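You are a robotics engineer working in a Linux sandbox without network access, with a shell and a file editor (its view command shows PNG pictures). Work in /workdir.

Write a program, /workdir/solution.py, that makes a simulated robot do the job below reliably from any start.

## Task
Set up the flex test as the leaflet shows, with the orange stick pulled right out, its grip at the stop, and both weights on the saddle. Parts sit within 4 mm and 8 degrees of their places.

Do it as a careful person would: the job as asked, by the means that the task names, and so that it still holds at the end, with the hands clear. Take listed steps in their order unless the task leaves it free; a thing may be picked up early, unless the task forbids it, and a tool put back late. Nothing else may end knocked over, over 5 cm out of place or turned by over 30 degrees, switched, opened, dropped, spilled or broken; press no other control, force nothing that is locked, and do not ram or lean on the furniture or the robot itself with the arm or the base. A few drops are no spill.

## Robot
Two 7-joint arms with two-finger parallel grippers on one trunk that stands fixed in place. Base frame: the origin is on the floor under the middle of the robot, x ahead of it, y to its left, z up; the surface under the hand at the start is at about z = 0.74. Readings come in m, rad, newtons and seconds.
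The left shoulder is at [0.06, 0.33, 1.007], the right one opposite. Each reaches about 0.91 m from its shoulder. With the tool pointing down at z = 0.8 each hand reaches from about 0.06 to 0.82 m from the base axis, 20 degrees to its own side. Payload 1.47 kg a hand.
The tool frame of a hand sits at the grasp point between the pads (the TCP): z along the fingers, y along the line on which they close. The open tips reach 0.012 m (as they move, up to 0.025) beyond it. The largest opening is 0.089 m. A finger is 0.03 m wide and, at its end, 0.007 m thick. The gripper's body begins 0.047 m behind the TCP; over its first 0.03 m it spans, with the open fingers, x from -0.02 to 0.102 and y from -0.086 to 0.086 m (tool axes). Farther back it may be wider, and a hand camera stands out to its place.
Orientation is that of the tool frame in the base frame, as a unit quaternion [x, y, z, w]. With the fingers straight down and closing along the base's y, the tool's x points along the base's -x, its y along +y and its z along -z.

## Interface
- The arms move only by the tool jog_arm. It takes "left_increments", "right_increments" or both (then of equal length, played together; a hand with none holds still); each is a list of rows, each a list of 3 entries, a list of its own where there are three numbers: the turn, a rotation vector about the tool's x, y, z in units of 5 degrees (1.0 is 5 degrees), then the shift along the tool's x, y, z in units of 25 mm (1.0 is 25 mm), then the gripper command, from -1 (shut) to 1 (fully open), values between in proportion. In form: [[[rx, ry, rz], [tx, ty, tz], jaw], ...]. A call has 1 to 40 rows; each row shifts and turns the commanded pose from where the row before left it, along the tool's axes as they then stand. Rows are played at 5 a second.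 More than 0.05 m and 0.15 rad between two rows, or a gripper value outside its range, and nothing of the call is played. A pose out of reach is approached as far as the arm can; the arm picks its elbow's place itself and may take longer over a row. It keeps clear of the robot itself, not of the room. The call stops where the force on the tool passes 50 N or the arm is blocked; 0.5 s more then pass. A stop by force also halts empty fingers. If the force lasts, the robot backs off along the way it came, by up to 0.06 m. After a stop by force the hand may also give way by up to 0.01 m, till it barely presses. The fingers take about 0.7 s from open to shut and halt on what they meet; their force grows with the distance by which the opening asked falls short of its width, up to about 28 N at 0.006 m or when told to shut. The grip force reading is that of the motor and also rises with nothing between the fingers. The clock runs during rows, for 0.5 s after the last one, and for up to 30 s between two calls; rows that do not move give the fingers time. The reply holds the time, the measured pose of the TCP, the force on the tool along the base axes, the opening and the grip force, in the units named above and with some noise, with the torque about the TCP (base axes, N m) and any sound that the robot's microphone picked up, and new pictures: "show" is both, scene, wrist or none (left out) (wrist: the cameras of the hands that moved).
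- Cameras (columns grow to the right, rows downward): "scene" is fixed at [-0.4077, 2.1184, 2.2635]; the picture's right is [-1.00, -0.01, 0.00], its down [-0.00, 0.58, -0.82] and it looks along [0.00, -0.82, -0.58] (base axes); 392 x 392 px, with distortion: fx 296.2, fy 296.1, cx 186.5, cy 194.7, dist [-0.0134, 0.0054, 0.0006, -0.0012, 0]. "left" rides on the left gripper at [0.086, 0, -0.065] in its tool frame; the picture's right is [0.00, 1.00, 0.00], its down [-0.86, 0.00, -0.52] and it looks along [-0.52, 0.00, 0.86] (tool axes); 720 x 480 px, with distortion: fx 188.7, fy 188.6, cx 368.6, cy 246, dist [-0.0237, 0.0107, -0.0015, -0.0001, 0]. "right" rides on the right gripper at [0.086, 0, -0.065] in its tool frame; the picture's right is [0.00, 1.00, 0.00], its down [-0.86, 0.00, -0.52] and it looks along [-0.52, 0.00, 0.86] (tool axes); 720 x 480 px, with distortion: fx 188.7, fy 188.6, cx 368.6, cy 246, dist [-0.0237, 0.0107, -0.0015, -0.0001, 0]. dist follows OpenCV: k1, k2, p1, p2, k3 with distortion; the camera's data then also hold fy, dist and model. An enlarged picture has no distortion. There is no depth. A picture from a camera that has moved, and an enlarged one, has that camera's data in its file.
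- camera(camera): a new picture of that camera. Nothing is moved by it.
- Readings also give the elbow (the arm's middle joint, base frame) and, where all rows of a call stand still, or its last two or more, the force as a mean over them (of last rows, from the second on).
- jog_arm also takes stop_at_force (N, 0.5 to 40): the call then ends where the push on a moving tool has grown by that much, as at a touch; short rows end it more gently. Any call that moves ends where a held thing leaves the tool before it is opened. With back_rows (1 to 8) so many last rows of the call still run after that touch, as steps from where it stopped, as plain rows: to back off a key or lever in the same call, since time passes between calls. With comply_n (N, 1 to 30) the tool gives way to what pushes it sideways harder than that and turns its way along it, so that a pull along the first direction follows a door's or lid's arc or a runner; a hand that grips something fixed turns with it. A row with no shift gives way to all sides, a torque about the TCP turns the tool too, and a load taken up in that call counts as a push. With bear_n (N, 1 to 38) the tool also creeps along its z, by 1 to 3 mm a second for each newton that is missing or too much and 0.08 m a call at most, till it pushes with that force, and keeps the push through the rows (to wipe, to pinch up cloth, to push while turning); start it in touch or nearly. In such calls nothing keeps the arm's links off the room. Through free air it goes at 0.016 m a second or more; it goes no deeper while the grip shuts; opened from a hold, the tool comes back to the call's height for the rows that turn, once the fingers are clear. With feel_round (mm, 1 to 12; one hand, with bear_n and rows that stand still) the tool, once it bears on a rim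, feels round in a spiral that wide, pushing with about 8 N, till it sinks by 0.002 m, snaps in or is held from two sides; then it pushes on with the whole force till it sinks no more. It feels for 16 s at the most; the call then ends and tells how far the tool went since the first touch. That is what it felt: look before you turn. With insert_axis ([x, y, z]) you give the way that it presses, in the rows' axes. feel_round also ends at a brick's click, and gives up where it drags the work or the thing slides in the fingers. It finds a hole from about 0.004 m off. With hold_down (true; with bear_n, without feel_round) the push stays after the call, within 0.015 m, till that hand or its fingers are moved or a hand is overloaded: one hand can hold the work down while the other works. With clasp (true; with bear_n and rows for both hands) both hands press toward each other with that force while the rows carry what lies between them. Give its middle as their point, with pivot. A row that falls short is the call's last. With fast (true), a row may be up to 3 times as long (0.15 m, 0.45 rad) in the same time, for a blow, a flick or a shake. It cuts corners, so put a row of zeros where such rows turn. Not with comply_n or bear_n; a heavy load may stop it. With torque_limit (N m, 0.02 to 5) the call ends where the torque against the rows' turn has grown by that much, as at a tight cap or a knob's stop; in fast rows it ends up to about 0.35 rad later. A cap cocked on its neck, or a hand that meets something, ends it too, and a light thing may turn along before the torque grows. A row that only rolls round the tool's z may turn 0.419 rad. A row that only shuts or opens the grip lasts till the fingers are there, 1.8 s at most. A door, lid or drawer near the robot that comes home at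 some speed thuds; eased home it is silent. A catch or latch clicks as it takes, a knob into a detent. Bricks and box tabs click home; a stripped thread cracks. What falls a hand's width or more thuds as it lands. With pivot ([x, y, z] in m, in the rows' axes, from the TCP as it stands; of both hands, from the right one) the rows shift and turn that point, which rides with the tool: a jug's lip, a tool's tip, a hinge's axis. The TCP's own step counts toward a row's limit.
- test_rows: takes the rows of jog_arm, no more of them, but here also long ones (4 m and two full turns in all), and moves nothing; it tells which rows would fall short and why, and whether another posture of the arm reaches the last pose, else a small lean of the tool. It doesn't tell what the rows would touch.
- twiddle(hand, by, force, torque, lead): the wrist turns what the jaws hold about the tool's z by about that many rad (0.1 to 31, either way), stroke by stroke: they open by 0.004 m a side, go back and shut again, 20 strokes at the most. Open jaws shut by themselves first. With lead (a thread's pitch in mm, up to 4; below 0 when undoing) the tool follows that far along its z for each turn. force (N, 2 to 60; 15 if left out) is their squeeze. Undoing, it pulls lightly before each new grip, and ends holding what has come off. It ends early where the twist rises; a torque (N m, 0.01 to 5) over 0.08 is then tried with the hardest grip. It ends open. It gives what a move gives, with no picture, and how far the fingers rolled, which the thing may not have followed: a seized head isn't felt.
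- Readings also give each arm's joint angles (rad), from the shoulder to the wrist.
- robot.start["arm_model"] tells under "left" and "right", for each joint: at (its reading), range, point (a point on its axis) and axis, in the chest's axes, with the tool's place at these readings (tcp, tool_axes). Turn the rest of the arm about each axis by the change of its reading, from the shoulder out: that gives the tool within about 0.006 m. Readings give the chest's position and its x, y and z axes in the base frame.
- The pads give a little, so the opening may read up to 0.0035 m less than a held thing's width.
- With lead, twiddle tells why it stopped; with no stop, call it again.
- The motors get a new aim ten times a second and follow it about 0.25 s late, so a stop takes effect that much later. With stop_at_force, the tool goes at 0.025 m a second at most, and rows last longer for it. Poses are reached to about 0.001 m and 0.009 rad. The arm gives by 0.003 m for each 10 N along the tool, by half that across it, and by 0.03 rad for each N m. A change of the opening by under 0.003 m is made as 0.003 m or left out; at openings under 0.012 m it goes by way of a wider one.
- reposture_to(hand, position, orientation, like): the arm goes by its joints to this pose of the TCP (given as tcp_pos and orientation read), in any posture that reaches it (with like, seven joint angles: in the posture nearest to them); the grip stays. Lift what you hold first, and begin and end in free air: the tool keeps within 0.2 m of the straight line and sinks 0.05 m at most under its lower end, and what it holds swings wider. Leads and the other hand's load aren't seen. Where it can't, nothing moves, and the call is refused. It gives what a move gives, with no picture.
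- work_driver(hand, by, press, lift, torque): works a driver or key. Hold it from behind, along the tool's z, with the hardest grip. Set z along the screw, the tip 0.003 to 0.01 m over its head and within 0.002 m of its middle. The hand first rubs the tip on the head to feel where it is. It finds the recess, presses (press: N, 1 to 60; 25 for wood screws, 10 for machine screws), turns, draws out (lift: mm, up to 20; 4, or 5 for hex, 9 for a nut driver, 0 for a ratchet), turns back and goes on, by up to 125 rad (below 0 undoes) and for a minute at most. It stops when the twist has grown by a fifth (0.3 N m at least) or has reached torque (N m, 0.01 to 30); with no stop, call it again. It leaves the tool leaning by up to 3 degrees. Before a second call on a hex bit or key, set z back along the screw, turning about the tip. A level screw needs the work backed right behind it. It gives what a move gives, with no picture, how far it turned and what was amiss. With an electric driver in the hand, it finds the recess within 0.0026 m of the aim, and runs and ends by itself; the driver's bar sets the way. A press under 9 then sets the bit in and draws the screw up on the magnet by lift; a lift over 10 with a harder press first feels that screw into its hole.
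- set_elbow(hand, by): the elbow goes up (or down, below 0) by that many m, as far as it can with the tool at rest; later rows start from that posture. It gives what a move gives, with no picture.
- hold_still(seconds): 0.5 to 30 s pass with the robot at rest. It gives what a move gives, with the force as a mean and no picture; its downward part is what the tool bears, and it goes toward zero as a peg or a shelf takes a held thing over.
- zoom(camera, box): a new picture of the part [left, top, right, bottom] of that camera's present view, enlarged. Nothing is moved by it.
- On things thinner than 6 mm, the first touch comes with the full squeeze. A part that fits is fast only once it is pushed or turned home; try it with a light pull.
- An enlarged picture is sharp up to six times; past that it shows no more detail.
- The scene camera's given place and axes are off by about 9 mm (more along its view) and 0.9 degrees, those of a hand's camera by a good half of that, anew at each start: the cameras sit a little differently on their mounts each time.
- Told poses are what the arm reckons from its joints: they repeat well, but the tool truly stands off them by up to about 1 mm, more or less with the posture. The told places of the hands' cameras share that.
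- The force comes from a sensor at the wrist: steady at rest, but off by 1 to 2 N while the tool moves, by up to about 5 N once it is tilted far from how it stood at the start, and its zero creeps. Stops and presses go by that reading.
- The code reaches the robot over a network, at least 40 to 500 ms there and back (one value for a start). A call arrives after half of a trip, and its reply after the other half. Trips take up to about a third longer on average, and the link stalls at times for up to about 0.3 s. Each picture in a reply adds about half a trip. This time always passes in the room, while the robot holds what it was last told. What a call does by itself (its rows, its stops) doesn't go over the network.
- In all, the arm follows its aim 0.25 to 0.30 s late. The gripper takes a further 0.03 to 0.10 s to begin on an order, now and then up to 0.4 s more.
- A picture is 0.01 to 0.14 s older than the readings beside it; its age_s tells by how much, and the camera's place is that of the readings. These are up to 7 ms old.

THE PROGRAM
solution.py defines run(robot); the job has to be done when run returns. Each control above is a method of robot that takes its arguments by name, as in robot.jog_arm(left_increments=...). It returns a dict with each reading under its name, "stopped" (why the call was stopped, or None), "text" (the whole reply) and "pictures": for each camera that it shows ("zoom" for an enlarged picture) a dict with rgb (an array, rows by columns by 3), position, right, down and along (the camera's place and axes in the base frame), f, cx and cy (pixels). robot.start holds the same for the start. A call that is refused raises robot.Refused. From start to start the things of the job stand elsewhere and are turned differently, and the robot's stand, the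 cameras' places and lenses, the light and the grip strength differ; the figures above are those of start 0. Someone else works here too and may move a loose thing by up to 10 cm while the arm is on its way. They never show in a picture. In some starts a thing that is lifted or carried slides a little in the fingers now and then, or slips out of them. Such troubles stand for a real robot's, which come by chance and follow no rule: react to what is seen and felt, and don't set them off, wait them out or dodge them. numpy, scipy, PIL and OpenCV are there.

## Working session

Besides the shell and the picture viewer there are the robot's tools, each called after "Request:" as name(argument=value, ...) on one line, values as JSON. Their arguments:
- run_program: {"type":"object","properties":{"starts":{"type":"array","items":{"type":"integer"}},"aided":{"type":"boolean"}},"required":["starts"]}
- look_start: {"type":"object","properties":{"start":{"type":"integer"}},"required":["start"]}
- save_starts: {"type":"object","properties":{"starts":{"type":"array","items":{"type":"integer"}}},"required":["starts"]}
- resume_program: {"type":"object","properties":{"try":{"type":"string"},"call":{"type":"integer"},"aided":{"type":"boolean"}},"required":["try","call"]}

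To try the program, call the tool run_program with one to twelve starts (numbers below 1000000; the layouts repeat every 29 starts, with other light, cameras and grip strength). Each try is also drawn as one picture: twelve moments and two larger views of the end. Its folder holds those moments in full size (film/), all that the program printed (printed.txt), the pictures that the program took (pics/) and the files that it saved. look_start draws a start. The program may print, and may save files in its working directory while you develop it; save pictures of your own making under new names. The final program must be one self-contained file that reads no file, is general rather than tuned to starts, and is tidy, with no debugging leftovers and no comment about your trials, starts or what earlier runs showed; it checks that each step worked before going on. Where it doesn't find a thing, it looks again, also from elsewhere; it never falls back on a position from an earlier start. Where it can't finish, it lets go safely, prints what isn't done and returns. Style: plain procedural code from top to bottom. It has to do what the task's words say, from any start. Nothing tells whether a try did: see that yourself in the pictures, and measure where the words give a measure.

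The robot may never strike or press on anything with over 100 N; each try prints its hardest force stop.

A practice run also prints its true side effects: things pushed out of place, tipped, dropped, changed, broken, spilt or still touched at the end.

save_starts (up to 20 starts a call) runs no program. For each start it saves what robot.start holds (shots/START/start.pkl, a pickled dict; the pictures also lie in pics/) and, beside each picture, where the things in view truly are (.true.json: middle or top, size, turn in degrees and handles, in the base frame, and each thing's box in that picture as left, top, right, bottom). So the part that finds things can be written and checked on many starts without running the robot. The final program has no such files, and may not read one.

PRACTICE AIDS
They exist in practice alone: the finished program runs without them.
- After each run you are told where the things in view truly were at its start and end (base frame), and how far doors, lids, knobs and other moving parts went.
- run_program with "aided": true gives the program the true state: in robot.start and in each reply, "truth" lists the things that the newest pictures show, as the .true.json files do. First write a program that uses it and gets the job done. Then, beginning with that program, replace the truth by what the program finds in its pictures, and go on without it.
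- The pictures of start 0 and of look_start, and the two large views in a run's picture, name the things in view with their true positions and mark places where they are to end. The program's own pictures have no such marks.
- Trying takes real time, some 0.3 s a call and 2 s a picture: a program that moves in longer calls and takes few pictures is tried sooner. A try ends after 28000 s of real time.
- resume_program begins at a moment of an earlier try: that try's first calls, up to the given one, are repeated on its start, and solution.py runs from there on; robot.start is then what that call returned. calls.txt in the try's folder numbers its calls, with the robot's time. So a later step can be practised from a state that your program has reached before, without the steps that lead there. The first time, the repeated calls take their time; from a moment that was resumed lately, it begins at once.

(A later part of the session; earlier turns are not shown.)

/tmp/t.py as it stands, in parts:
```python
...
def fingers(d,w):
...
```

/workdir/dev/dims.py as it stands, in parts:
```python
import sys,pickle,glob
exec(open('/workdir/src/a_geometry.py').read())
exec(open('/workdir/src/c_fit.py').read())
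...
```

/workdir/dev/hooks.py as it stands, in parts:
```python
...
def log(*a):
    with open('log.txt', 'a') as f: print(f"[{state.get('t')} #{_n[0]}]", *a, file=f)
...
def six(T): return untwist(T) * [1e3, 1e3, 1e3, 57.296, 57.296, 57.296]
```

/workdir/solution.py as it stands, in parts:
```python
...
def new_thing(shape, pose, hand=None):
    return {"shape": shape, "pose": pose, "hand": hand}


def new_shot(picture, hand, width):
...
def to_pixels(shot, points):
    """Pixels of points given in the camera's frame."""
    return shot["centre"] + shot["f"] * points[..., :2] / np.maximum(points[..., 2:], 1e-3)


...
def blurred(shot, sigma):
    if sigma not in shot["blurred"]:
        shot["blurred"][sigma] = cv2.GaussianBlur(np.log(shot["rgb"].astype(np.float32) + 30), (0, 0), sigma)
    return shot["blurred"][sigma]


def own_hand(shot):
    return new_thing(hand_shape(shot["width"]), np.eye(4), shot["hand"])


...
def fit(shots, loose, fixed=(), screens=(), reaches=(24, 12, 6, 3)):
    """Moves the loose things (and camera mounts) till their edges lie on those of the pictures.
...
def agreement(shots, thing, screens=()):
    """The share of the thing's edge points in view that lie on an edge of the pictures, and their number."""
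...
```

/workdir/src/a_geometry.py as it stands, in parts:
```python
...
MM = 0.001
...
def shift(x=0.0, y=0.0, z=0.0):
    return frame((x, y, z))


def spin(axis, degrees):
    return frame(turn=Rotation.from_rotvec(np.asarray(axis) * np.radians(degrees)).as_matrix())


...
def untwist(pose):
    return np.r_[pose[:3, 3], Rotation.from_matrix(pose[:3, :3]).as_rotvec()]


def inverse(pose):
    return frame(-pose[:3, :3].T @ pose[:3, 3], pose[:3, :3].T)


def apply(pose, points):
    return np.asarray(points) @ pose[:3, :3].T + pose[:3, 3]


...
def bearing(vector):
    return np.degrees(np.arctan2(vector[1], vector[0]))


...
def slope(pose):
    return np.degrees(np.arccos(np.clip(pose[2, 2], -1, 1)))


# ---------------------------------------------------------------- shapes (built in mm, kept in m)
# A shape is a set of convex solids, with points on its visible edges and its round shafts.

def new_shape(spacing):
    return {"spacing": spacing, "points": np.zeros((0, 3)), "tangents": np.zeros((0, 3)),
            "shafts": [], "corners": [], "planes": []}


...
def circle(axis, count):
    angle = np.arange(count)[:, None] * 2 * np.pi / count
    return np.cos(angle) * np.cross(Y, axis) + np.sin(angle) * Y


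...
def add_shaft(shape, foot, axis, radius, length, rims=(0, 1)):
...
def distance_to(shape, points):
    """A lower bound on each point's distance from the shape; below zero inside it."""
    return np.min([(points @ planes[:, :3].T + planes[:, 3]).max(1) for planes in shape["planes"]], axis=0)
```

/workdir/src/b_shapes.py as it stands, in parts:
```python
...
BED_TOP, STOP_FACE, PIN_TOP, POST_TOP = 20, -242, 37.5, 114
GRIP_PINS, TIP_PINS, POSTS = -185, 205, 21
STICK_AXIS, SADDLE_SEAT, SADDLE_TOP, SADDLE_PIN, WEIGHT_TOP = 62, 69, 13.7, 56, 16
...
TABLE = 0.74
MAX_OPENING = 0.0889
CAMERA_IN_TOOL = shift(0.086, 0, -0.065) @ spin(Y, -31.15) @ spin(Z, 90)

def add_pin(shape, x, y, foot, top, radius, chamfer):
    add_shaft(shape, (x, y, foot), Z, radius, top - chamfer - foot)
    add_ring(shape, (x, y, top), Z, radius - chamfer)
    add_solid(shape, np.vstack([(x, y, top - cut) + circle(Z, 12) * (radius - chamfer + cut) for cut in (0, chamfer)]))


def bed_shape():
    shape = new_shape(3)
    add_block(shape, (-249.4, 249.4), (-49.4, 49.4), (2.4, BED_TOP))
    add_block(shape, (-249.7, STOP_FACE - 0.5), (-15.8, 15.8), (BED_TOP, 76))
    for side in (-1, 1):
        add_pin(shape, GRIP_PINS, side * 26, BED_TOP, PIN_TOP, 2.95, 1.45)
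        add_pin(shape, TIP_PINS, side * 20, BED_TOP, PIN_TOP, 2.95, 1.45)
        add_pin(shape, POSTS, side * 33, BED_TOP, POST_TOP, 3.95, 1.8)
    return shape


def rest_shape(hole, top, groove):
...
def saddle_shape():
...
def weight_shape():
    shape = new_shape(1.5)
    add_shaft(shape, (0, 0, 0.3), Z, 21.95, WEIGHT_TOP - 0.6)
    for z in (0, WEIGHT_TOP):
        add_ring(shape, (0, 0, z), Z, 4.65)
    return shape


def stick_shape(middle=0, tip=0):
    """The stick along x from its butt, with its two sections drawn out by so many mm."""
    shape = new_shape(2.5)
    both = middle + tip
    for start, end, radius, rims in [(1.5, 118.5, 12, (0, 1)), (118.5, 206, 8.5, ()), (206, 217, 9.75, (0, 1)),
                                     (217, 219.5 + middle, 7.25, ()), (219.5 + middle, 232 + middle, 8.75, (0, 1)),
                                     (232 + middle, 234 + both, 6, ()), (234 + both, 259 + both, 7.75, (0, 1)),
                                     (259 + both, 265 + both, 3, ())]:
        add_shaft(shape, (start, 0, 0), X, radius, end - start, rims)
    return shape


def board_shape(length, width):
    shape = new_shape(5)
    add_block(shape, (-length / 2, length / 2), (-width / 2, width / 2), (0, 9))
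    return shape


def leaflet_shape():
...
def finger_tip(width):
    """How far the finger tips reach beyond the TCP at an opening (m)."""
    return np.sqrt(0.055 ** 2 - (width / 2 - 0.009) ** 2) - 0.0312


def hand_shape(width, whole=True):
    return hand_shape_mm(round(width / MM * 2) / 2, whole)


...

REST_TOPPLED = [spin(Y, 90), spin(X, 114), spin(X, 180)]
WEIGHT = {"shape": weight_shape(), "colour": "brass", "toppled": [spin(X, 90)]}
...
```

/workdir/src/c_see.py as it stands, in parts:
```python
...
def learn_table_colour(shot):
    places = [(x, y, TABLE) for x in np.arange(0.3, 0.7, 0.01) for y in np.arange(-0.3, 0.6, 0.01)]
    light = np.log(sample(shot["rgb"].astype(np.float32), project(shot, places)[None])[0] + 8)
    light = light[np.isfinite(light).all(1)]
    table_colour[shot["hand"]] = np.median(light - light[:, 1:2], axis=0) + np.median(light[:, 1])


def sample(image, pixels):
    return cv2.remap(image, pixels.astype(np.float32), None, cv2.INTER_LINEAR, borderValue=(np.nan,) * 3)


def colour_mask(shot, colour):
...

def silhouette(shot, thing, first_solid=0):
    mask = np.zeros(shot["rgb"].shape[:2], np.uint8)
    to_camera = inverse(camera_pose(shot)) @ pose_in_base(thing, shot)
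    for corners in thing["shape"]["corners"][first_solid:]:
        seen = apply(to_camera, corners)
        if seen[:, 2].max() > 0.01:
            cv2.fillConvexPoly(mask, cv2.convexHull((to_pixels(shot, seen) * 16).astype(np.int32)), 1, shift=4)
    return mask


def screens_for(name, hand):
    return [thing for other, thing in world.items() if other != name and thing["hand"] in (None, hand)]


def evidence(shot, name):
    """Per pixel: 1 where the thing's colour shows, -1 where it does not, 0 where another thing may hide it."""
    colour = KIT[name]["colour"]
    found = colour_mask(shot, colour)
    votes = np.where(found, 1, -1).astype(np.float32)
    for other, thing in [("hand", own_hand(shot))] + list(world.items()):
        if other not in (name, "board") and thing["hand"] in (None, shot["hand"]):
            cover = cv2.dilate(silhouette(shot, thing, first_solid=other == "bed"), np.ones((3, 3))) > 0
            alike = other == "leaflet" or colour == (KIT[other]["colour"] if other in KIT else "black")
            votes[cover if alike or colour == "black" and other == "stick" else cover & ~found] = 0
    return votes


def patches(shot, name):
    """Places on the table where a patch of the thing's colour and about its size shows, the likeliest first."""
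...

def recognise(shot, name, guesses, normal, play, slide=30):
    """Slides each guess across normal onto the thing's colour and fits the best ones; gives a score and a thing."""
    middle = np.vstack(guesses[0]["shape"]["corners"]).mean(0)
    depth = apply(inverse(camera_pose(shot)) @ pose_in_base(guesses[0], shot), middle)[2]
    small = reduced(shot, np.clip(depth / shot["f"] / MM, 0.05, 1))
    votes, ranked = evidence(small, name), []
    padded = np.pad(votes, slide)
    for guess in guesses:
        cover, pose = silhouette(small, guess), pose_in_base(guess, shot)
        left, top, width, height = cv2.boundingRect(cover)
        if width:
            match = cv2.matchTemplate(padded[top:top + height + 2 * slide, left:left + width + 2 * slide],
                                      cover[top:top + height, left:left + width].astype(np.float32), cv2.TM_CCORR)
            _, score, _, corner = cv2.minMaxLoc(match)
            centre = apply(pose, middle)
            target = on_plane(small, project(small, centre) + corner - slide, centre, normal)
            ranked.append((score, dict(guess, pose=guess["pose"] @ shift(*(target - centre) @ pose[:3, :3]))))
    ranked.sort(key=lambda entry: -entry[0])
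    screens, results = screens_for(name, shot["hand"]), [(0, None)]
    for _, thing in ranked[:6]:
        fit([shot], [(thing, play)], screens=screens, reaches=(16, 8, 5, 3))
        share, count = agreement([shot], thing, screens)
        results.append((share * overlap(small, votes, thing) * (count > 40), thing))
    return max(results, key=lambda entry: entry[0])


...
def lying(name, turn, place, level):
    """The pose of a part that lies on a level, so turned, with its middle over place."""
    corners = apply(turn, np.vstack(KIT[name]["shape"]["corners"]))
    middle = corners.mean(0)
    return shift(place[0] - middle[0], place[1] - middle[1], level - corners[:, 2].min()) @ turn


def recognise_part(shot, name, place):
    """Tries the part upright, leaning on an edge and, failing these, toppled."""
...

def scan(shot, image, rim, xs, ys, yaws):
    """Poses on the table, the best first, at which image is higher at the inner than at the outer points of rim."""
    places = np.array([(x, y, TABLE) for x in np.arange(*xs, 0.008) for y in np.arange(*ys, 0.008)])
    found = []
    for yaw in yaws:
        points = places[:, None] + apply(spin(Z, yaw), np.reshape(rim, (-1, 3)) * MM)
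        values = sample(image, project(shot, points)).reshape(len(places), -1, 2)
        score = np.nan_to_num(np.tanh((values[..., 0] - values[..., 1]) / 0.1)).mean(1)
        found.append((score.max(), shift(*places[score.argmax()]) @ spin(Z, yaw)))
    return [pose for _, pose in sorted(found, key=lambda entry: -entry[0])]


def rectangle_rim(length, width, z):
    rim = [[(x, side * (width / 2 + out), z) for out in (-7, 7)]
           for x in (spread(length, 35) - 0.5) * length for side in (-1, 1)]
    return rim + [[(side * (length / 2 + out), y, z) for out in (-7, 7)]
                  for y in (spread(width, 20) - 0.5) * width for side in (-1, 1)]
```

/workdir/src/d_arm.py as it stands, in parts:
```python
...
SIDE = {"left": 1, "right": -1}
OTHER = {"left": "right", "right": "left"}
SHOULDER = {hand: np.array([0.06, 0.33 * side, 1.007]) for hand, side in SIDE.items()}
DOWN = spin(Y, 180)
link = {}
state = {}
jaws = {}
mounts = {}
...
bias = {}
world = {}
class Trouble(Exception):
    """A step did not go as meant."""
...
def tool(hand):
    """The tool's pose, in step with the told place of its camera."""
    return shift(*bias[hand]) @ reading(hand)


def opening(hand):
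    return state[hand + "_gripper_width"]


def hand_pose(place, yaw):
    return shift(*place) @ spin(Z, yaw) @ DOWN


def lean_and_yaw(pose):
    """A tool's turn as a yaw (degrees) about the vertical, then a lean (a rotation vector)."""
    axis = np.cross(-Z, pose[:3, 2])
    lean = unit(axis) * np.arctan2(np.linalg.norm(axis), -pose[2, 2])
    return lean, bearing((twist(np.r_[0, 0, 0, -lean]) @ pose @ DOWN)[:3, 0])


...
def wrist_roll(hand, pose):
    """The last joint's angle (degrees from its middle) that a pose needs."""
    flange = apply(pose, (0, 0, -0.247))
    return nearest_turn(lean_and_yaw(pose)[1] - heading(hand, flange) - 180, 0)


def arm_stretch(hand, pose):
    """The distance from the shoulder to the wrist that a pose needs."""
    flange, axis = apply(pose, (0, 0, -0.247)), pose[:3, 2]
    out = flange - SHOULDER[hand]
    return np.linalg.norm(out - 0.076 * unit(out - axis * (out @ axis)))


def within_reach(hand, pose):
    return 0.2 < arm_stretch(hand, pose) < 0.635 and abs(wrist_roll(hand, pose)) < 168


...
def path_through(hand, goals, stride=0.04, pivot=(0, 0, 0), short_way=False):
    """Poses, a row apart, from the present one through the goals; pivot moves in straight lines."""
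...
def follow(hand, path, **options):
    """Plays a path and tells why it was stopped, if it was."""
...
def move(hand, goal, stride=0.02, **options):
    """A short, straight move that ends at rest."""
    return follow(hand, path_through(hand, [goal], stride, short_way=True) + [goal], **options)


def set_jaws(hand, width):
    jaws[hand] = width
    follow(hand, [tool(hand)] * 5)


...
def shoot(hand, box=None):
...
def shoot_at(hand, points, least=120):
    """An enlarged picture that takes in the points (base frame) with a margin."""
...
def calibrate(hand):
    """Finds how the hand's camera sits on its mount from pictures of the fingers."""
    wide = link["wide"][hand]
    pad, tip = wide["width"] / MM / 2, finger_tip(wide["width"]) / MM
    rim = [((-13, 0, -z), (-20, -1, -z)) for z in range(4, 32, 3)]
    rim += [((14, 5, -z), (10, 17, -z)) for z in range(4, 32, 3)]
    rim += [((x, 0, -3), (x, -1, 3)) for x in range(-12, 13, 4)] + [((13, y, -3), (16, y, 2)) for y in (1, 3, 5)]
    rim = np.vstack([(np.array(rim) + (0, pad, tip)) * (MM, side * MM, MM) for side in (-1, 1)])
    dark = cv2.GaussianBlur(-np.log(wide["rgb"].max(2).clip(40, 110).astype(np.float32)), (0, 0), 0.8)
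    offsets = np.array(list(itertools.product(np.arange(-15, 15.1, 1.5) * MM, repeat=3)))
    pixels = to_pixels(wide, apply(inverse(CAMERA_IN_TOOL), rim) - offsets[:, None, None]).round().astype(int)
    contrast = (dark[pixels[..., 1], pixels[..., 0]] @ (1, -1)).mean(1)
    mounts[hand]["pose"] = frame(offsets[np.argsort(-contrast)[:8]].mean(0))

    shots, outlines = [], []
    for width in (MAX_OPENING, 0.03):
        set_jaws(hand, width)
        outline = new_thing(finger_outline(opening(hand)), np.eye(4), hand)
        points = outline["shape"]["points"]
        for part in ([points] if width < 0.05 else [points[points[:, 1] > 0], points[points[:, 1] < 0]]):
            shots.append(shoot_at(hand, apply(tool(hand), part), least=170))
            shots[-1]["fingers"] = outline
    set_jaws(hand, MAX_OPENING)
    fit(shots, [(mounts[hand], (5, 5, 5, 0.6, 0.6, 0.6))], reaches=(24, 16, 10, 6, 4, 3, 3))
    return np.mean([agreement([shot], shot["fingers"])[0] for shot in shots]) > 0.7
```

View /tmp/m.png

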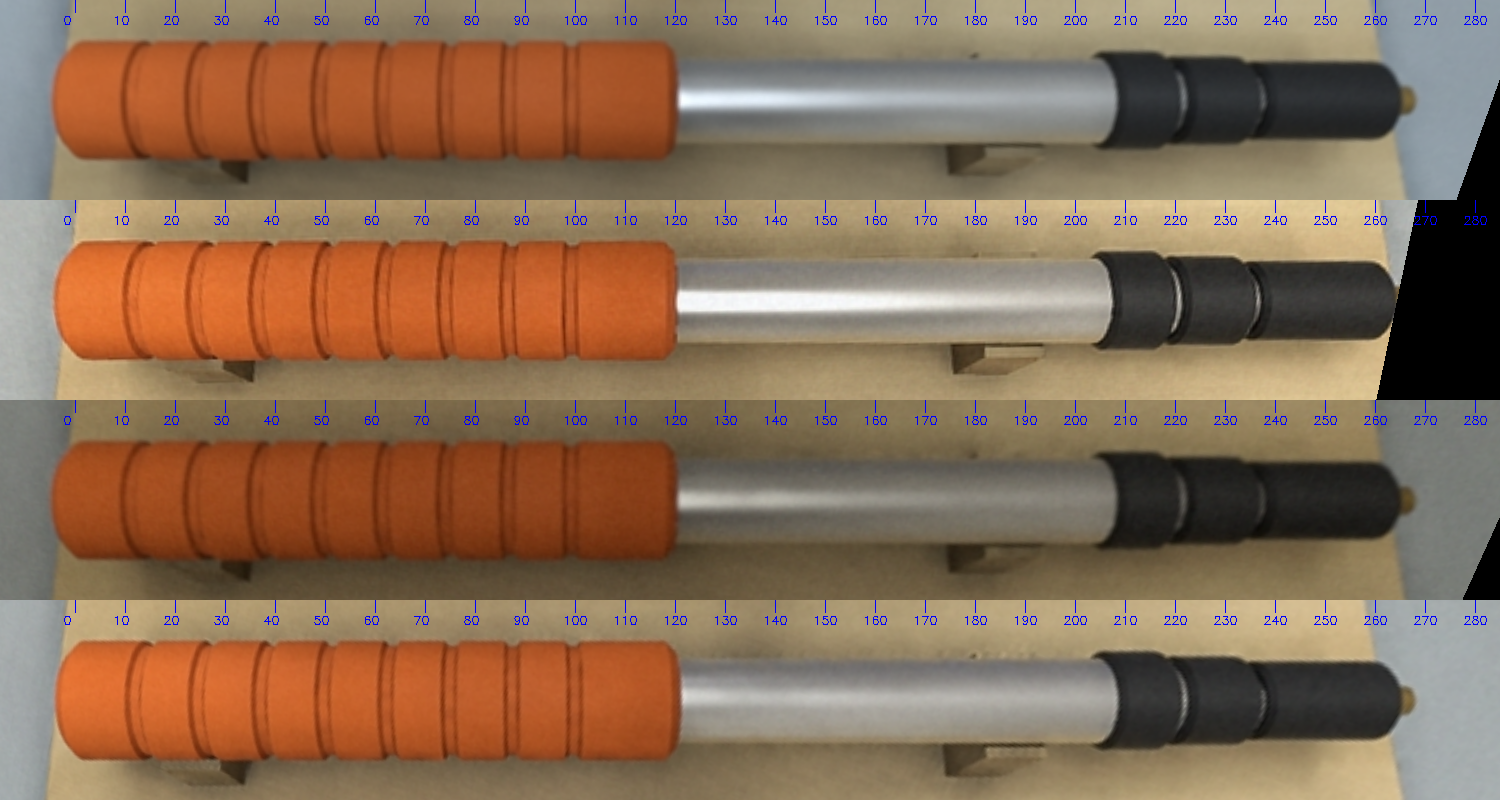

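```bash
cd /workdir && python3 - <<'EOF'
p='/workdir/src/b_shapes.py'; s=open(p).read()
old=s[s.index('def stick_shape'):s.index('def board_shape')]
new='''def stick_shape(middle=None, tip=None):
    """The stick along x from its butt, its two sections drawn out by so many mm; without these, its handle end."""
    shape = new_shape(2.5)
    pieces = [(1.5, 118.5, 11.9, (0, 1)), (118.5, 203.5, 8.5, ()), (203.5, 216, 9.75, (0,))]
    if middle is not None:
        both = middle + tip
        pieces += [(216, 218.5 + middle, 7.25, ()), (218.5 + middle, 231.5 + middle, 8.6, (0, 1)),
                   (231.5 + middle, 233.5 + both, 6, ()), (233.5 + both, 259.5 + both, 7.7, (0, 1)),
                   (259.5 + both, 266 + both, 3, ())]
    for start, end, radius, rims in pieces:
        add_shaft(shape, (start, 0, 0), X, radius, end - start, rims)
    shape["tinted"] = slice(1)
    return shape


'''
s=s.replace(old,new)
s=s.replace('''        add_pin(shape, POSTS, side * 33, BED_TOP, POST_TOP, 3.95, 1.8)
''','''        add_pin(shape, POSTS, side * 33, BED_TOP, POST_TOP, 3.95, 1.8)
    shape["tinted"] = slice(1, 2)
''')
s=s[:s.index('REST_TOPPLED = ')]+'''# Each part: its colour, the turns about z that leave it the same, how it may lie toppled, and its holds.
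# A hold is the yaw of the jaws, the width, the lowest and highest level gripped (mm) and a cost.
REST_TOPPLED = [spin(Y, 90), spin(X, 114), spin(X, 180)]
WEIGHT = {"shape": weight_shape(), "colour": "brass", "turns": range(0, 360, 15), "toppled": [spin(X, 90)],
          "holds": [(0, 44, 2.5, 16, 0)]}
KIT = {"grip rest": {"shape": rest_shape(26, 41.5, 24.5), "colour": "black", "turns": (0, 180),
                     "toppled": REST_TOPPLED, "holds": [(90, 26, 8, 36, 0), (0, 38, 20, 41, 0.3)]},
       "tip rest": {"shape": rest_shape(20, 44.35, 33.25), "colour": "blue", "turns": (0, 180),
                    "toppled": REST_TOPPLED, "holds": [(90, 26, 12, 40, 0), (0, 26, 20, 44, 0.3)]},
       "stick": {"shape": stick_shape(), "colour": "orange"},
       "saddle": {"shape": saddle_shape(), "colour": "red", "turns": (0, 180),
                  "toppled": [spin(Y, 90), spin(Y, 113), spin(X, 92), spin(X, 145)],
                  "holds": [(90, 44, 2.5, 13.7, 0), (90, 8, 20, 54, 1)] + [(yaw, 8, 32, 54, 2) for yaw in (0, 45, 135)]},
       "first weight": WEIGHT, "second weight": WEIGHT}
'''
open(p,'w').write(s)
p='/workdir/src/a_geometry.py'; s=open(p).read()
s=s.replace('''"shafts": [], "corners": [], "planes": []}''','''"shafts": [], "corners": [], "planes": [], "tinted": slice(None)}''')
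s=s.replace('''# A shape is a set of convex solids, with points on its visible edges and its round shafts.''','''# A shape is a set of convex solids ("tinted" picks those of its telling colour), with points on
# its visible edges and its round shafts.''')
s+='''

def surface_points(shape):
    if "surface" not in shape:
        sides = [foot + radius * spoke + stations[::2, None] * axis
                 for foot, axis, radius, stations in shape["shafts"] for spoke in circle(axis, 6)]
        shape["surface"] = np.vstack([shape["points"][::2]] + sides + [corners[:8] for corners in shape["corners"]])
    return shape["surface"]


def gap_between(shape, pose, other_shape, other_pose):
    """About the least distance between two shapes; one that is over 0.05 m may be given too short."""
    relative = inverse(other_pose) @ pose
    points, others = apply(relative, surface_points(shape)), surface_points(other_shape)
    apart = np.maximum(points.min(0) - others.max(0), others.min(0) - points.max(0)).max()
    if apart > 0.05:
        return apart
    return min(distance_to(other_shape, points).min(), distance_to(shape, apply(inverse(relative), others)).min())
'''
open(p,'w').write(s)
p='/workdir/src/c_see.py'; s=open(p).read()
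s=s.replace('def silhouette(shot, thing, first_solid=0):','def silhouette(shot, thing, solids=None):')
s=s.replace('thing["shape"]["corners"][first_solid:]','thing["shape"]["corners"][solids or thing["shape"]["tinted"]]')
s=s.replace('silhouette(shot, thing, first_solid=other == "bed")','silhouette(shot, thing, slice(other == "bed", None))')
s=s.replace('middle = np.vstack(guesses[0]["shape"]["corners"]).mean(0)','middle = middle_of(guesses[0]["shape"])')
s=s.replace('def recognise(shot','''def middle_of(shape):
    corners = np.vstack(shape["corners"][shape["tinted"]])
    return (corners.min(0) + corners.max(0)) / 2


def recognise(shot''')
s=s.replace('''    corners = apply(turn, np.vstack(KIT[name]["shape"]["corners"]))
    middle = corners.mean(0)
''','''    corners = apply(turn, np.vstack(KIT[name]["shape"]["corners"]))
    middle = apply(turn, middle_of(KIT[name]["shape"]))
''')
s=s.replace('''def scan(''','''def recognise_stick(shot, place):
    shape = KIT["stick"]["shape"]
    guesses = [new_thing(shape, shift(*place) @ spin(Z, yaw) @ shift(*-middle_of(shape))) for yaw in range(0, 360, 5)]
    return recognise(shot, "stick", guesses, Z, (10, 10, 15, 0.01, 3, 5))


def scan(''')
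open(p,'w').write(s)
p='/workdir/src/d_arm.py'; s=open(p).read()
s=s.replace("np.arange(-15, 15.1, 1.5)","np.arange(-21, 21.1, 1.5)")
s=s.replace("pixels = to_pixels(wide, apply(inverse(CAMERA_IN_TOOL), rim) - offsets[:, None, None]).round().astype(int)\n    contrast = (dark[pixels[..., 1], pixels[..., 0]] @ (1, -1)).mean(1)",
"pixels = to_pixels(wide, apply(inverse(CAMERA_IN_TOOL), rim.reshape(-1, 3)) - offsets[:, None])\n    contrast = np.nan_to_num(sample(dark, pixels).reshape(len(offsets), -1, 2) @ (1, -1)).mean(1)")
open(p,'w').write(s)
EOF
cat > src/e_plan.py <<'EOF'


# ---------------------------------------------------------------- keeping clear of things

PARKED = {"left": hand_pose((0.36, 0.58, 1.04), 150), "right": hand_pose((0.36, -0.52, 1.04), -150)}


def held_by(hand):
    return next((name for name, thing in world.items() if thing["hand"] == hand), None)


def clearance(shape, pose, names):
    gaps = [gap_between(shape, pose, world[name]["shape"], world[name]["pose"])
            for name in names if name in world and world[name]["hand"] is None]
    return min(gaps + [1.0])


def height_over_table(shape, pose):
    return apply(pose, surface_points(shape))[:, 2].min() - TABLE


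def room_on_the_way(hand, pose):
    """The room around a hand and its load at a pose."""
    movers = [(hand_shape(max(jaws[hand], opening(hand))), pose)]
    if held_by(hand):
        load = world[held_by(hand)]
        movers.append((load["shape"], pose @ load["pose"]))
    return min(min(clearance(*mover, world), height_over_table(*mover)) for mover in movers)


def at_height(pose, z):
    return shift(z=max(z - pose[2, 3], 0)) @ pose


def travel(hand, goal, margin=0.018, pivot=(0, 0, 0)):
    """Takes a hand up, across and down to goal, as low as leaves room on the way."""
    start, best = tool(hand), (-1, None)
    inward = shift(*(SHOULDER[hand] - (start[:3, 3] + goal[:3, 3]) / 2) * (0.25, 0.25, 0))
    for z in np.arange(min(start[2, 3], goal[2, 3]), 1.16, 0.02):
        first, last = at_height(start, z), at_height(goal, z)
        for goals in ([first, last], [first, inward @ first, inward @ last, last]):
            path = path_through(hand, goals, pivot=pivot)
            across = path[len(path_through(hand, [first])) - 1:]
            room = min(room_on_the_way(hand, pose) for pose in across[::2] + [last])
            strain = max(arm_stretch(hand, pose) for pose in across) - max(0.64, *(arm_stretch(hand, end) for end in (start, goal)))
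            best = max(best, (min(room, margin) - max(strain, 0), goals), key=lambda entry: entry[0])
            if best[0] >= margin or room < margin and "leaflet" not in world:
                break
        if best[0] >= margin:
            break
    stopped = follow(hand, path_through(hand, best[1] + [goal], pivot=pivot) + [goal])
    check_grip(hand)
    if stopped or np.linalg.norm(tool(hand)[:3, 3] - goal[:3, 3]) > 0.01:
        raise Trouble(f"the {hand} hand did not get through ({stopped})")


def park(hand):
    if np.linalg.norm(tool(hand)[:3, 3] - PARKED[hand][:3, 3]) > 0.02:
        travel(hand, PARKED[hand], margin=0.04)


def check_grip(hand):
    name = held_by(hand)
    if name and opening(hand) < world[name]["width"] - 0.006:
        del world[name]
        raise Trouble(f"the {name} slipped out of the {hand} hand")


# ---------------------------------------------------------------- choosing hand and hold

def grasps(name):
    """Ways to hold a part: the tool's pose in the part's frame, the width gripped and a cost."""
    found = []
    for (yaw, width, low, high, cost), pitch in itertools.product(KIT[name]["holds"], (0, 12, -12, 24, -24)):
        lean = np.radians(abs(pitch))
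        tips = low + 10 * np.sin(lean) + 5 * (1 - np.cos(lean))
        level = (tips + high) / 2
        reach = (level - tips) / np.cos(lean) * MM - finger_tip(width * MM)
        pose = shift(z=level * MM) @ spin(Z, yaw) @ DOWN @ spin(Y, pitch) @ shift(z=reach)
        found.append({"pose": pose, "width": width * MM, "cost": cost + (pitch / 20) ** 2})
    return found


def pose_cost(hand, pose, width, name, hover):
    """How awkward it is for a hand to stand at pose, its jaws just clear of width; infinite where it cannot."""
    above = shift(z=hover) @ pose
    if not (within_reach(hand, pose) and within_reach(hand, above)):
        return np.inf
    shape, lifted = hand_shape(width + JAW_ROOM), shift(z=0.004) @ pose
    under = min(clearance(shape, lifted, ("board", "bed")), height_over_table(shape, lifted))
    beside = clearance(shape, lifted, set(world) - {name, "board", "bed", "leaflet"})
    beside = min(beside, clearance(shape, pose, ["leaflet"]) - 0.008)
    if under < 0.004 or beside < 0.002:
        return np.inf
    stretch = max(arm_stretch(hand, pose), arm_stretch(hand, above))
    return (max(0.007 - under, 0) / 0.002 + (max(0.012 - beside, 0) / 0.006) ** 2 + (max(stretch - 0.6, 0) / 0.03) ** 2
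            + (wrist_roll(hand, pose) / 170) ** 6)


def best_turn(hand, name, part_pose, grasp, hover):
    """Of a part's like poses, the one that suits a hand with this grasp best, with its cost."""
    poses = [part_pose @ spin(Z, turn) for turn in KIT[name]["turns"]]
    costs = [pose_cost(hand, pose @ grasp["pose"], grasp["width"], name, hover) for pose in poses]
    return min(costs), poses[np.argmin(costs)]


def plan_pick(name, seat):
    """The hand and grasp for a part; if none also serves at its seat, one that serves to move it nearer."""
    plans = []
    for hand, grasp in itertools.product(SIDE, grasps(name)):
        cost, pose = best_turn(hand, name, world[name]["pose"], grasp, PICK_HOVER)
        if np.isfinite(cost):
            seat_cost = min(best_turn(hand, name, seat, grasp, 0.06)[0], RELAY_COST)
            plans.append({"hand": hand, "grasp": grasp, "tool": pose @ grasp["pose"], "direct": seat_cost < RELAY_COST,
                          "cost": cost + grasp["cost"] + seat_cost})
    if not plans:
        raise Trouble(f"no hand can get at the {name}")
    return min(plans, key=lambda plan: plan["cost"])


def free_spot(name):
    """A bare place on the table that both hands reach with ease."""
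    spots = [shift(x, y, TABLE) for x in np.arange(0.3, 0.5, 0.02) for y in np.arange(-0.12, 0.2, 0.02)]
    room = [min(clearance(WEIGHT["shape"], spot, set(world) - {name}), 0.07)
            - 0.1 * np.linalg.norm(spot[:2, 3] - (0.42, 0.03)) for spot in spots]
    return spots[np.argmax(room)]
EOF
cat > src/f_find.py <<'EOF'


# ---------------------------------------------------------------- finding things

VIEWS = {"left": [hand_pose((0.52, 0.24, 1.08), 3), hand_pose((0.5, 0.42, 1.05), 75), hand_pose((0.5, 0.2, 1.05), 180),
                  hand_pose((0.62, 0.3, 1.02), 20)],
         "right": [hand_pose((0.52, -0.17, 1.08), 3), hand_pose((0.52, -0.2, 1.05), -80),
                   hand_pose((0.55, -0.2, 1.05), -180), hand_pose((0.66, -0.2, 1.0), -10)]}
BED_PLAY = (6, 6, 1.5, 0.15, 0.15, 2)


def around(place, radius):
    return place + radius * np.vstack([np.eye(3), -np.eye(3)]) * (1, 1, 0.6)


def outline_of(thing):
    return apply(thing["pose"], np.vstack(thing["shape"]["corners"]))


def overview(hand, view):
    travel(hand, VIEWS[hand][view], margin=0.04)
    shot = shoot(hand)
    if hand not in table_colour:
        learn_table_colour(shot)
    return shot


def brightness(shot):
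    """The picture's brightness, without the fingers and what is known to stand on the table."""
    image = blurred(shot, 1.2).mean(2)
    for thing in [own_hand(shot)] + [world[name] for name in ["bed"] if name in world]:
        image[cv2.dilate(silhouette(shot, thing, slice(None)), np.ones((5, 5))) > 0] = np.nan
    return image


def fit_bed(shots, poses, reaches):
    """Fits the bed from several first guesses; gives the best score and that bed."""
    results, screens = [], screens_for("bed", shots[0]["hand"])
    for pose in poses:
        bed = new_thing(BED, pose)
        fit(shots, [(bed, BED_PLAY)], screens=screens, reaches=reaches)
        results.append((agreement(shots, bed, screens)[0], bed))
    return max(results, key=lambda entry: entry[0])


def find_bed(wide):
    world.pop("bed", None)
    poses = scan(wide, brightness(wide), rectangle_rim(500, 100, BED_TOP), (0.36, 0.84), (-0.2, 0.5), range(-180, 0, 3))
    for pose in poses[:4]:
        shot = shoot_at(wide["hand"], outline_of(new_thing(BED, pose)))
        black = colour_mask(shot, "black")
        ways = [pose, pose @ spin(Z, 180)]
        stops = [silhouette(shot, new_thing(BED, way)) > 0 for way in ways]
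        way = ways[np.argmax([(black & stop).sum() / (stop.sum() + 1) for stop in stops])]
        score, bed = fit_bed([shot], [way @ shift(x * MM) for x in (-12, -6, 0, 6, 12)], (20, 12, 6, 3))
        stop = silhouette(shot, bed) > 0
        if score > 0.65 and (black & stop).sum() > 0.5 * stop.sum():
            world["bed"] = bed
            return


def find_leaflet(wide):
    rim = [[(x, y, max(0, 1.78 * x)) for x in (8, -8)] for y in range(-200, 201, 20)]
    rim += [[(x, side * (210 + out), 1.78 * x) for out in (-8, 8)] for x in range(10, 140, 15) for side in (-1, 1)]
    leaflet = new_thing(leaflet_shape(), scan(wide, brightness(wide), rim, (0.55, 0.95), (-0.2, 0.5), range(-42, 43, 3))[0])
    fit([wide], [(leaflet, (15, 15, 1, 0.3, 0.3, 5))], reaches=(8, 6, 4, 3))
    if agreement([wide], leaflet)[0] > 0.6:
        world["leaflet"] = leaflet


def find_board(wide):
    wood = colour_mask(wide, "wood").astype(np.float32)
    board = new_thing(board_shape(300, 160),
                      scan(wide, wood, rectangle_rim(300, 160, 9), (0.36, 0.84), (-0.4, 0.15), range(-90, 90, 4))[0])
    shot = shoot_at(wide["hand"], outline_of(board))
    fit([shot], [(board, (10, 10, 0.3, 0.1, 0.1, 5))], reaches=(24, 12, 6, 3))
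    if agreement([shot], board)[0] > 0.6:
        world["board"] = board


def look_at(hand, name, place):
    """Takes an enlarged picture of a place and notes the thing if it is there."""
    if name == "stick":
        score, thing = recognise_stick(shoot_at(hand, around(place, 0.17) * (1, 1, 0) + Z * place), place)
    else:
        score, thing = recognise_part(shoot_at(hand, around(place, 0.06)), name, place)
    if score > 0.5:
        world[name] = thing
    return score > 0.5


def find_loose(wide, name):
    return any(look_at(wide["hand"], name, place) for place in patches(wide, name)[:4])


def find(names):
    """Looks for things from one view after another till all are found."""
    finders = {"bed": find_bed, "leaflet": find_leaflet, "board": find_board}
    for name in names:
        world.pop(name, None)
    for view, hand in itertools.product(range(4), SIDE):
        usual = ("bed", "leaflet", "stick")
        wanted = [name for name in names if name not in world and (view or hand == "right" or name in usual)]
        if wanted:
            if view or tool(OTHER[hand])[1, 3] * SIDE[hand] > -0.15:
                park(OTHER[hand])
            wide = overview(hand, view)
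            for name in wanted:
                finders[name](wide) if name in finders else find_loose(wide, name)
    missing = [name for name in names if name not in world and name not in ("leaflet", "board")]
    if missing:
        raise Trouble("not found: " + ", ".join(missing))


def refit_bed(hand, x):
    """Fits the bed afresh, above all around x (mm along it), from where the hand is."""
    pose = world["bed"]["pose"]
    near = [(x + dx, y, z) for dx in (-40, 40) for y in (-52, 52) for z in (BED_TOP, POST_TOP if x == POSTS else PIN_TOP)]
    shots = [shoot_at(hand, apply(pose, np.array(near) * MM)), shoot(hand)]
    score, bed = fit_bed(shots, [pose @ shift(dx * MM) for dx in (0, -3, 3)], (20, 12, 6, 3))
    if score < 0.6:
        raise Trouble("the bed is not where it was")
    world["bed"] = bed
    return shots
EOF
cat > src/g_parts.py <<'EOF'


# ---------------------------------------------------------------- picking up and putting down

def seat_of(name):
    """Where a part belongs, and how far over that it first meets its pins."""
    x, z, entry = SEATS[name]
    return world["bed"]["pose"] @ shift(x * MM, 0, z * MM), entry * MM


def pose_of(name):
    thing = world[name]
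    return tool(thing["hand"]) @ thing["pose"] if thing["hand"] else thing["pose"]


def place_of(name):
    return apply(pose_of(name), middle_of(world[name]["shape"]))


def creep(hand, goal, force, stride=0.001, **options):
    """Moves straight towards goal till something is felt; tells whether it was."""
    stopped = follow(hand, path_through(hand, [goal], stride, short_way=True), stop_at_force=force, **options)
    check_grip(hand)
    return bool(stopped)


def settle_at(hand, goal):
    """Moves to goal and corrects what the readings show to be left."""
    for _ in range(3):
        move(hand, goal)
        check_grip(hand)
        left = untwist(inverse(tool(hand)) @ goal)
        if np.linalg.norm(left[:2]) < 0.5 * MM and np.linalg.norm(left[3:]) < 0.008:
            return


def close_on(hand, name, width):
    """Shuts the jaws on a thing that lies between them and takes it as held."""
    set_jaws(hand, 0)
    if not -0.005 < opening(hand) - width < 0.003:
        raise Trouble(f"the jaws did not close on the {name} as expected")
    pose = inverse(tool(hand)) @ world[name]["pose"]
    world[name] = dict(world[name], pose=pose, hand=hand, width=opening(hand))


def let_go(hand, rise=0.07):
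    name = held_by(hand)
    if name:
        world[name] = new_thing(world[name]["shape"], pose_of(name))
    set_jaws(hand, min(opening(hand) + JAW_ROOM, MAX_OPENING))
    move(hand, shift(z=rise) @ tool(hand), stride=0.012)


def pick(name):
    """Picks a part up after a last look from just over it; gives the plan that it followed."""
    plan = plan_pick(name, seat_of(name)[0])
    for _ in range(4):
        hand = plan["hand"]
        park(OTHER[hand])
        jaws[hand] = plan["grasp"]["width"] + JAW_ROOM
        travel(hand, shift(z=PICK_HOVER) @ plan["tool"])
        if not look_at(hand, name, place_of(name)) and not find_loose(shoot(hand), name):
            raise Trouble(f"the {name} is not where it was")
        plan = plan_pick(name, seat_of(name)[0])
        if plan["hand"] == hand and np.linalg.norm(plan["tool"][:2, 3] - tool(hand)[:2, 3]) < 0.03:
            break
    else:
        raise Trouble(f"the {name} gives no steady picture")
    jaws[hand] = plan["grasp"]["width"] + JAW_ROOM
    travel(hand, shift(z=PICK_HOVER) @ plan["tool"])
    if creep(hand, shift(z=0.003) @ plan["tool"], 5, stride=0.003):
        raise Trouble(f"the fingers met something beside the {name}")
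    creep(hand, plan["tool"], 4)
    close_on(hand, name, plan["grasp"]["width"])
    move(hand, shift(z=0.03) @ tool(hand), stride=0.006)
    check_grip(hand)
    return plan


def look_in_hand(hand):
    """Finds how the part sits between the fingers."""
    name = held_by(hand)
    held, middle = world[name], apply(world[name]["pose"], middle_of(world[name]["shape"]))
    shot = shoot_at(hand, np.vstack([outline_of(dict(held, pose=pose_of(name))), around(place_of(name), 0.035)]))
    for swings in ([0], range(-60, 61, 6)):
        guesses = [dict(held, pose=shift(*middle) @ spin(Y, swing) @ shift(*-middle) @ held["pose"]) for swing in swings]
        score, thing = recognise(shot, name, guesses, shot["tool"][:3, 1], (3, 3, 3, 4, 4, 3), slide=15)
        if score > 0.65:
            break
    if score < 0.45:
        raise Trouble(f"the {name} cannot be made out between the fingers")
    world[name] = thing


def present_grasp(hand):
    held = world[held_by(hand)]
    return {"pose": inverse(held["pose"]), "width": held["width"]}


def set_aside(hand):
    """Stands the held part on a free place of the table."""
    name = held_by(hand)
    spot = free_spot(name)
    cost, pose = min((best_turn(hand, name, spot @ spin(Z, yaw), present_grasp(hand), 0.06)
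                      for yaw in ([0] if KIT[name] is WEIGHT else range(0, 180, 30))), key=lambda entry: entry[0])
    if not np.isfinite(cost):
        raise Trouble(f"the {name} cannot be stood up as it is held")
    travel(hand, shift(z=0.03) @ pose @ present_grasp(hand)["pose"])
    look_in_hand(hand)
    move(hand, shift(z=0.006) @ pose @ present_grasp(hand)["pose"], stride=0.008)
    creep(hand, shift(z=-0.01) @ pose @ present_grasp(hand)["pose"], 3)
    let_go(hand)


def seat_part(hand):
    """Lowers the held part over its pins till it is home."""
    name = held_by(hand)
    for attempt in range(4):
        seat, entry = seat_of(name)
        cost, goal = best_turn(hand, name, seat, present_grasp(hand), entry + 0.02)
        if not np.isfinite(cost):
            return False
        turn = inverse(seat) @ goal
        if attempt == 0:
            travel(hand, shift(z=entry + 0.025) @ goal @ present_grasp(hand)["pose"])
            refit_bed(hand, SEATS[name][0])
        for _ in range(4):
            look_in_hand(hand)
            home = seat_of(name)[0] @ turn @ present_grasp(hand)["pose"]
            left = untwist(inverse(shift(z=entry + 0.006) @ home) @ tool(hand))
            if np.linalg.norm(left[:3]) < 1.5 * MM and np.linalg.norm(left[3:]) < 0.02:
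                break
            settle_at(hand, shift(z=entry + 0.006) @ home)
        settle_at(hand, shift(z=entry + 0.004) @ home)
        creep(hand, shift(z=-0.004) @ home, 7)
        if tool(hand)[2, 3] - home[2, 3] < 0.0025:
            let_go(hand, rise=entry + 0.04)
            return True
        move(hand, shift(z=entry + 0.02 + home[2, 3] - tool(hand)[2, 3]) @ tool(hand), stride=0.005)
        check_grip(hand)
        refit_bed(hand, SEATS[name][0])
    return False


def is_seated(hand, name):
    """Looks whether the part is in its place."""
    shots = refit_bed(hand, SEATS[name][0])
    seat = seat_of(name)[0]
    thing = new_thing(KIT[name]["shape"], seat)
    shot = shoot_at(hand, np.vstack([outline_of(thing), around(apply(seat, middle_of(thing["shape"])), 0.04)]))
    score, thing = recognise(shot, name, [thing], Z, (2, 2, 3, 2, 2, 2), slide=2)
    if score < 0.5:
        return False
    world[name] = thing
    error = untwist(inverse(seat) @ thing["pose"])
    return np.linalg.norm(error[:3]) < 0.003 and np.linalg.norm(error[3:]) < np.radians(5)


def mount(name):
    for _ in range(3):
        plan = pick(name)
        hand = plan["hand"]
        look_in_hand(hand)
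        if plan["direct"] and seat_part(hand):
            if is_seated(hand, name):
                return
            raise Trouble(f"the {name} does not look seated")
        set_aside(hand)
    raise Trouble(f"the {name} could not be brought to its place")
EOF
python3 - <<'EOF'
p='/workdir/src/b_shapes.py'; s=open(p).read()
s=s.replace('MAX_OPENING = 0.0889\n','MAX_OPENING, JAW_ROOM, PICK_HOVER, RELAY_COST = 0.0889, 0.014, 0.07, 5\n')
s+='''BED = bed_shape()

# Where each part goes on the bed (x, z), and how far over that it first meets its pins (mm).
SEATS = {"grip rest": (GRIP_PINS, BED_TOP, PIN_TOP - BED_TOP),
         "tip rest": (TIP_PINS, BED_TOP, PIN_TOP - BED_TOP),
         "saddle": (POSTS, SADDLE_SEAT, POST_TOP - SADDLE_SEAT),
         "first weight": (POSTS, SADDLE_SEAT + SADDLE_TOP, SADDLE_PIN - SADDLE_TOP),
         "second weight": (POSTS, SADDLE_SEAT + SADDLE_TOP + WEIGHT_TOP, SADDLE_PIN - SADDLE_TOP - WEIGHT_TOP)}
'''
open(p,'w').write(s)
EOF
cat > src/i_main.py <<'EOF'


# ---------------------------------------------------------------- the job

def wake(robot):
    link["robot"] = robot
    state.update({key: value for key, value in robot.start.items() if key != "pictures"})
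    link["wide"] = {hand: new_shot(robot.start["pictures"][hand], hand, opening(hand)) for hand in SIDE}
    for hand in SIDE:
        mounts[hand], bias[hand], jaws[hand] = {"pose": np.eye(4)}, np.zeros(3), MAX_OPENING
        for view in range(4):
            if calibrate(hand):
                break
            travel(hand, VIEWS[hand][view])
            link["wide"][hand] = shoot(hand)
        else:
            raise Trouble(f"the {hand} camera does not show its fingers")
EOF
cat >> dev/hooks.py <<'EOF'
_TN={'grip rest':'grip rest','tip rest':'tip rest','saddle':'load saddle','first weight':'disc weight','second weight':'disc weight','bed':'flex test bed','stick':'orange test stick'}
def vs_truth(name):
    if name not in world or name not in _TN: return ''
    P=pose_of(name); c=apply(P,{'bed':(0,0,.057),'stick':(.1085,0,0)}.get(name,middle_of(world[name]['shape'])))
    ts=[t for t in link.get('truth',[]) if t['name']==_TN[name]]
    me=f"at {(c*1e3).round(1)} yaw {bearing(P[:,0]):.1f} tilt {slope(P):.1f}"
    if not ts: return me
    t=min(ts,key=lambda t:np.linalg.norm(c-t['centre']))
    return me+f" | err {((c-t['centre'])*1e3).round(1)} tyaw {t.get('yaw')} ttilt {t.get('tilt')}"
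def _wrap(fn,after):
    f=globals()[fn]
    def g(*a,**k):
        t0=_time.time()
        try: r=f(*a,**k)
        except Trouble as e:
            if not hasattr(e,'seen'): e.seen=1; log('TROUBLE in',fn,e)
            raise
        m=after(r,*a,**k)
        if m is not None: log(fn,m,f'({_time.time()-t0:.1f}s)')
        return r
    globals()[fn]=g
_wrap('calibrate',lambda r,h:f"{h} {r} {six(mounts[h]['pose'])}")
_wrap('recognise',lambda r,s,n,g,*a,**k:f"   {n} n={len(g)} score {r[0]:.2f}")
_wrap('fit_bed',lambda r,*a:f"   score {r[0]:.2f}")
_wrap('look_at',lambda r,h,n,p:f"{h} {n} {r} {vs_truth(n)}")
_wrap('find',lambda r,n:f"{n} bed {vs_truth('bed')} known {list(world)}")
_wrap('refit_bed',lambda r,h,x:vs_truth('bed'))
_wrap('look_in_hand',lambda r,h:f"{held_by(h)} grasp {six(inverse(world[held_by(h)]['pose']) @ DOWN)} {vs_truth(held_by(h))}")
_wrap('plan_pick',lambda r,n,s:f"{n} {r['hand']} direct {r['direct']} cost {r['cost']:.1f} w {r['grasp']['width']:.3f} lean {180-slope(r['tool']):.0f} yaw {lean_and_yaw(r['tool'])[1]:.0f}")
_wrap('is_seated',lambda r,h,n:f"{n} {r} {six(inverse(seat_of(n)[0])@world[n]['pose']) if n in world else ''} {vs_truth(n)}")
for _f in ('travel','pick','seat_part','set_aside','close_on','mount'): _wrap(_f,lambda r,*a,**k:None)
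EOF
cat > dev/run1.py <<'EOF'
def run(robot):
    wake(robot)
    find(['bed','leaflet','stick','board','grip rest','tip rest','saddle','first weight','second weight'])
    mount('grip rest'); mount('tip rest')
EOF
cat > build.sh <<'EOF'
#!/bin/bash
cd /workdir; if [ "$1" = final ]; then cat src/*.py > solution.py; else cat src/*.py dev/hooks.py $1 > solution.py; fi; python3 -c "import solution" && wc -l solution.py
EOF
chmod +x build.sh; ./build.sh dev/run1.py
```

```text
1312 solution.py
```

Request:
run_program(starts=[0], aided=true)

```text
start 0: the program crashed; ended at 66 s after 42 calls; force stops 0; side effects: flex grip rest is still touched; picture: runs/010_start0/film.png
truly, at the start (base frame, m): flex test bed middle [0.566, 0.121, 0.797], turned -98.0 degrees; orange test stick middle [0.628, 0.491, 0.775], turned 6.0 degrees; grip rest middle [0.578, -0.206, 0.77], turned 23.0 degrees; tip rest middle [0.571, -0.275, 0.771], turned -92.0 degrees; load saddle middle [0.68, -0.213, 0.777], turned 20.0 degrees; disc weight middle [0.496, -0.181, 0.757], turned 180.0 degrees; disc weight middle [0.376, -0.328, 0.748], turned 118.0 degrees
truly, at the end (base frame, m): flex test bed middle [0.564, 0.122, 0.797], turned -98.0 degrees; orange test stick middle [0.628, 0.491, 0.775], turned 6.0 degrees; grip rest middle [0.595, 0.304, 0.799], turned 82.0 degrees; load saddle middle [0.68, -0.213, 0.777], turned 20.0 degrees; disc weight middle [0.376, -0.328, 0.748], turned 118.0 degrees; orange test stick middle section middle [0.659, 0.495, 0.775], slid to 0.0 (shut 0.0, open 0.12); stick board middle [0.653, 0.494, 0.756], turned -84.0 degrees; orange test stick tip section middle [0.686, 0.497, 0.775], slid to 0.0 (shut 0.0, open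 0.12); flex test leaflet middle [0.82, 0.082, 0.873], turned -91.0 degrees
truly, parts that move: orange test stick middle section slides from 0 (shut) to 120 (open) mm: 0 at the start, 0 to 0 on the way, 0 at the end; orange test stick tip section slides from 0 (shut) to 120 (open) mm: 0 at the start, 0 to 0 on the way, 0 at the end
Traceback (most recent call last):
  File "solution.py", line 1312, in run
    mount('grip rest'); mount('tip rest')
    ~~~~~^^^^^^^^^^^^^
  File "solution.py", line 1291, in g
    try: r=f(*a,**k)
           ~^^^^^^^^
  File "solution.py", line 1230, in mount
    if plan["direct"] and seat_part(hand):
                          ~~~~~~~~~^^^^^^
  File "solution.py", line 1291, in g
    try: r=f(*a,**k)
           ~^^^^^^^^
  File "solution.py", line 1194, in seat_part
    look_in_hand(hand)
    ~~~~~~~~~~~~^^^^^^
  File "solution.py", line 1291, in g
    try: r=f(*a,**k)
           ~^^^^^^^^
  File "solution.py", line 1157, in look_in_hand
    raise Trouble(f"the {name} cannot be made out between the fingers")
<run_path>.Trouble: the grip rest cannot be made out between the fingers
```

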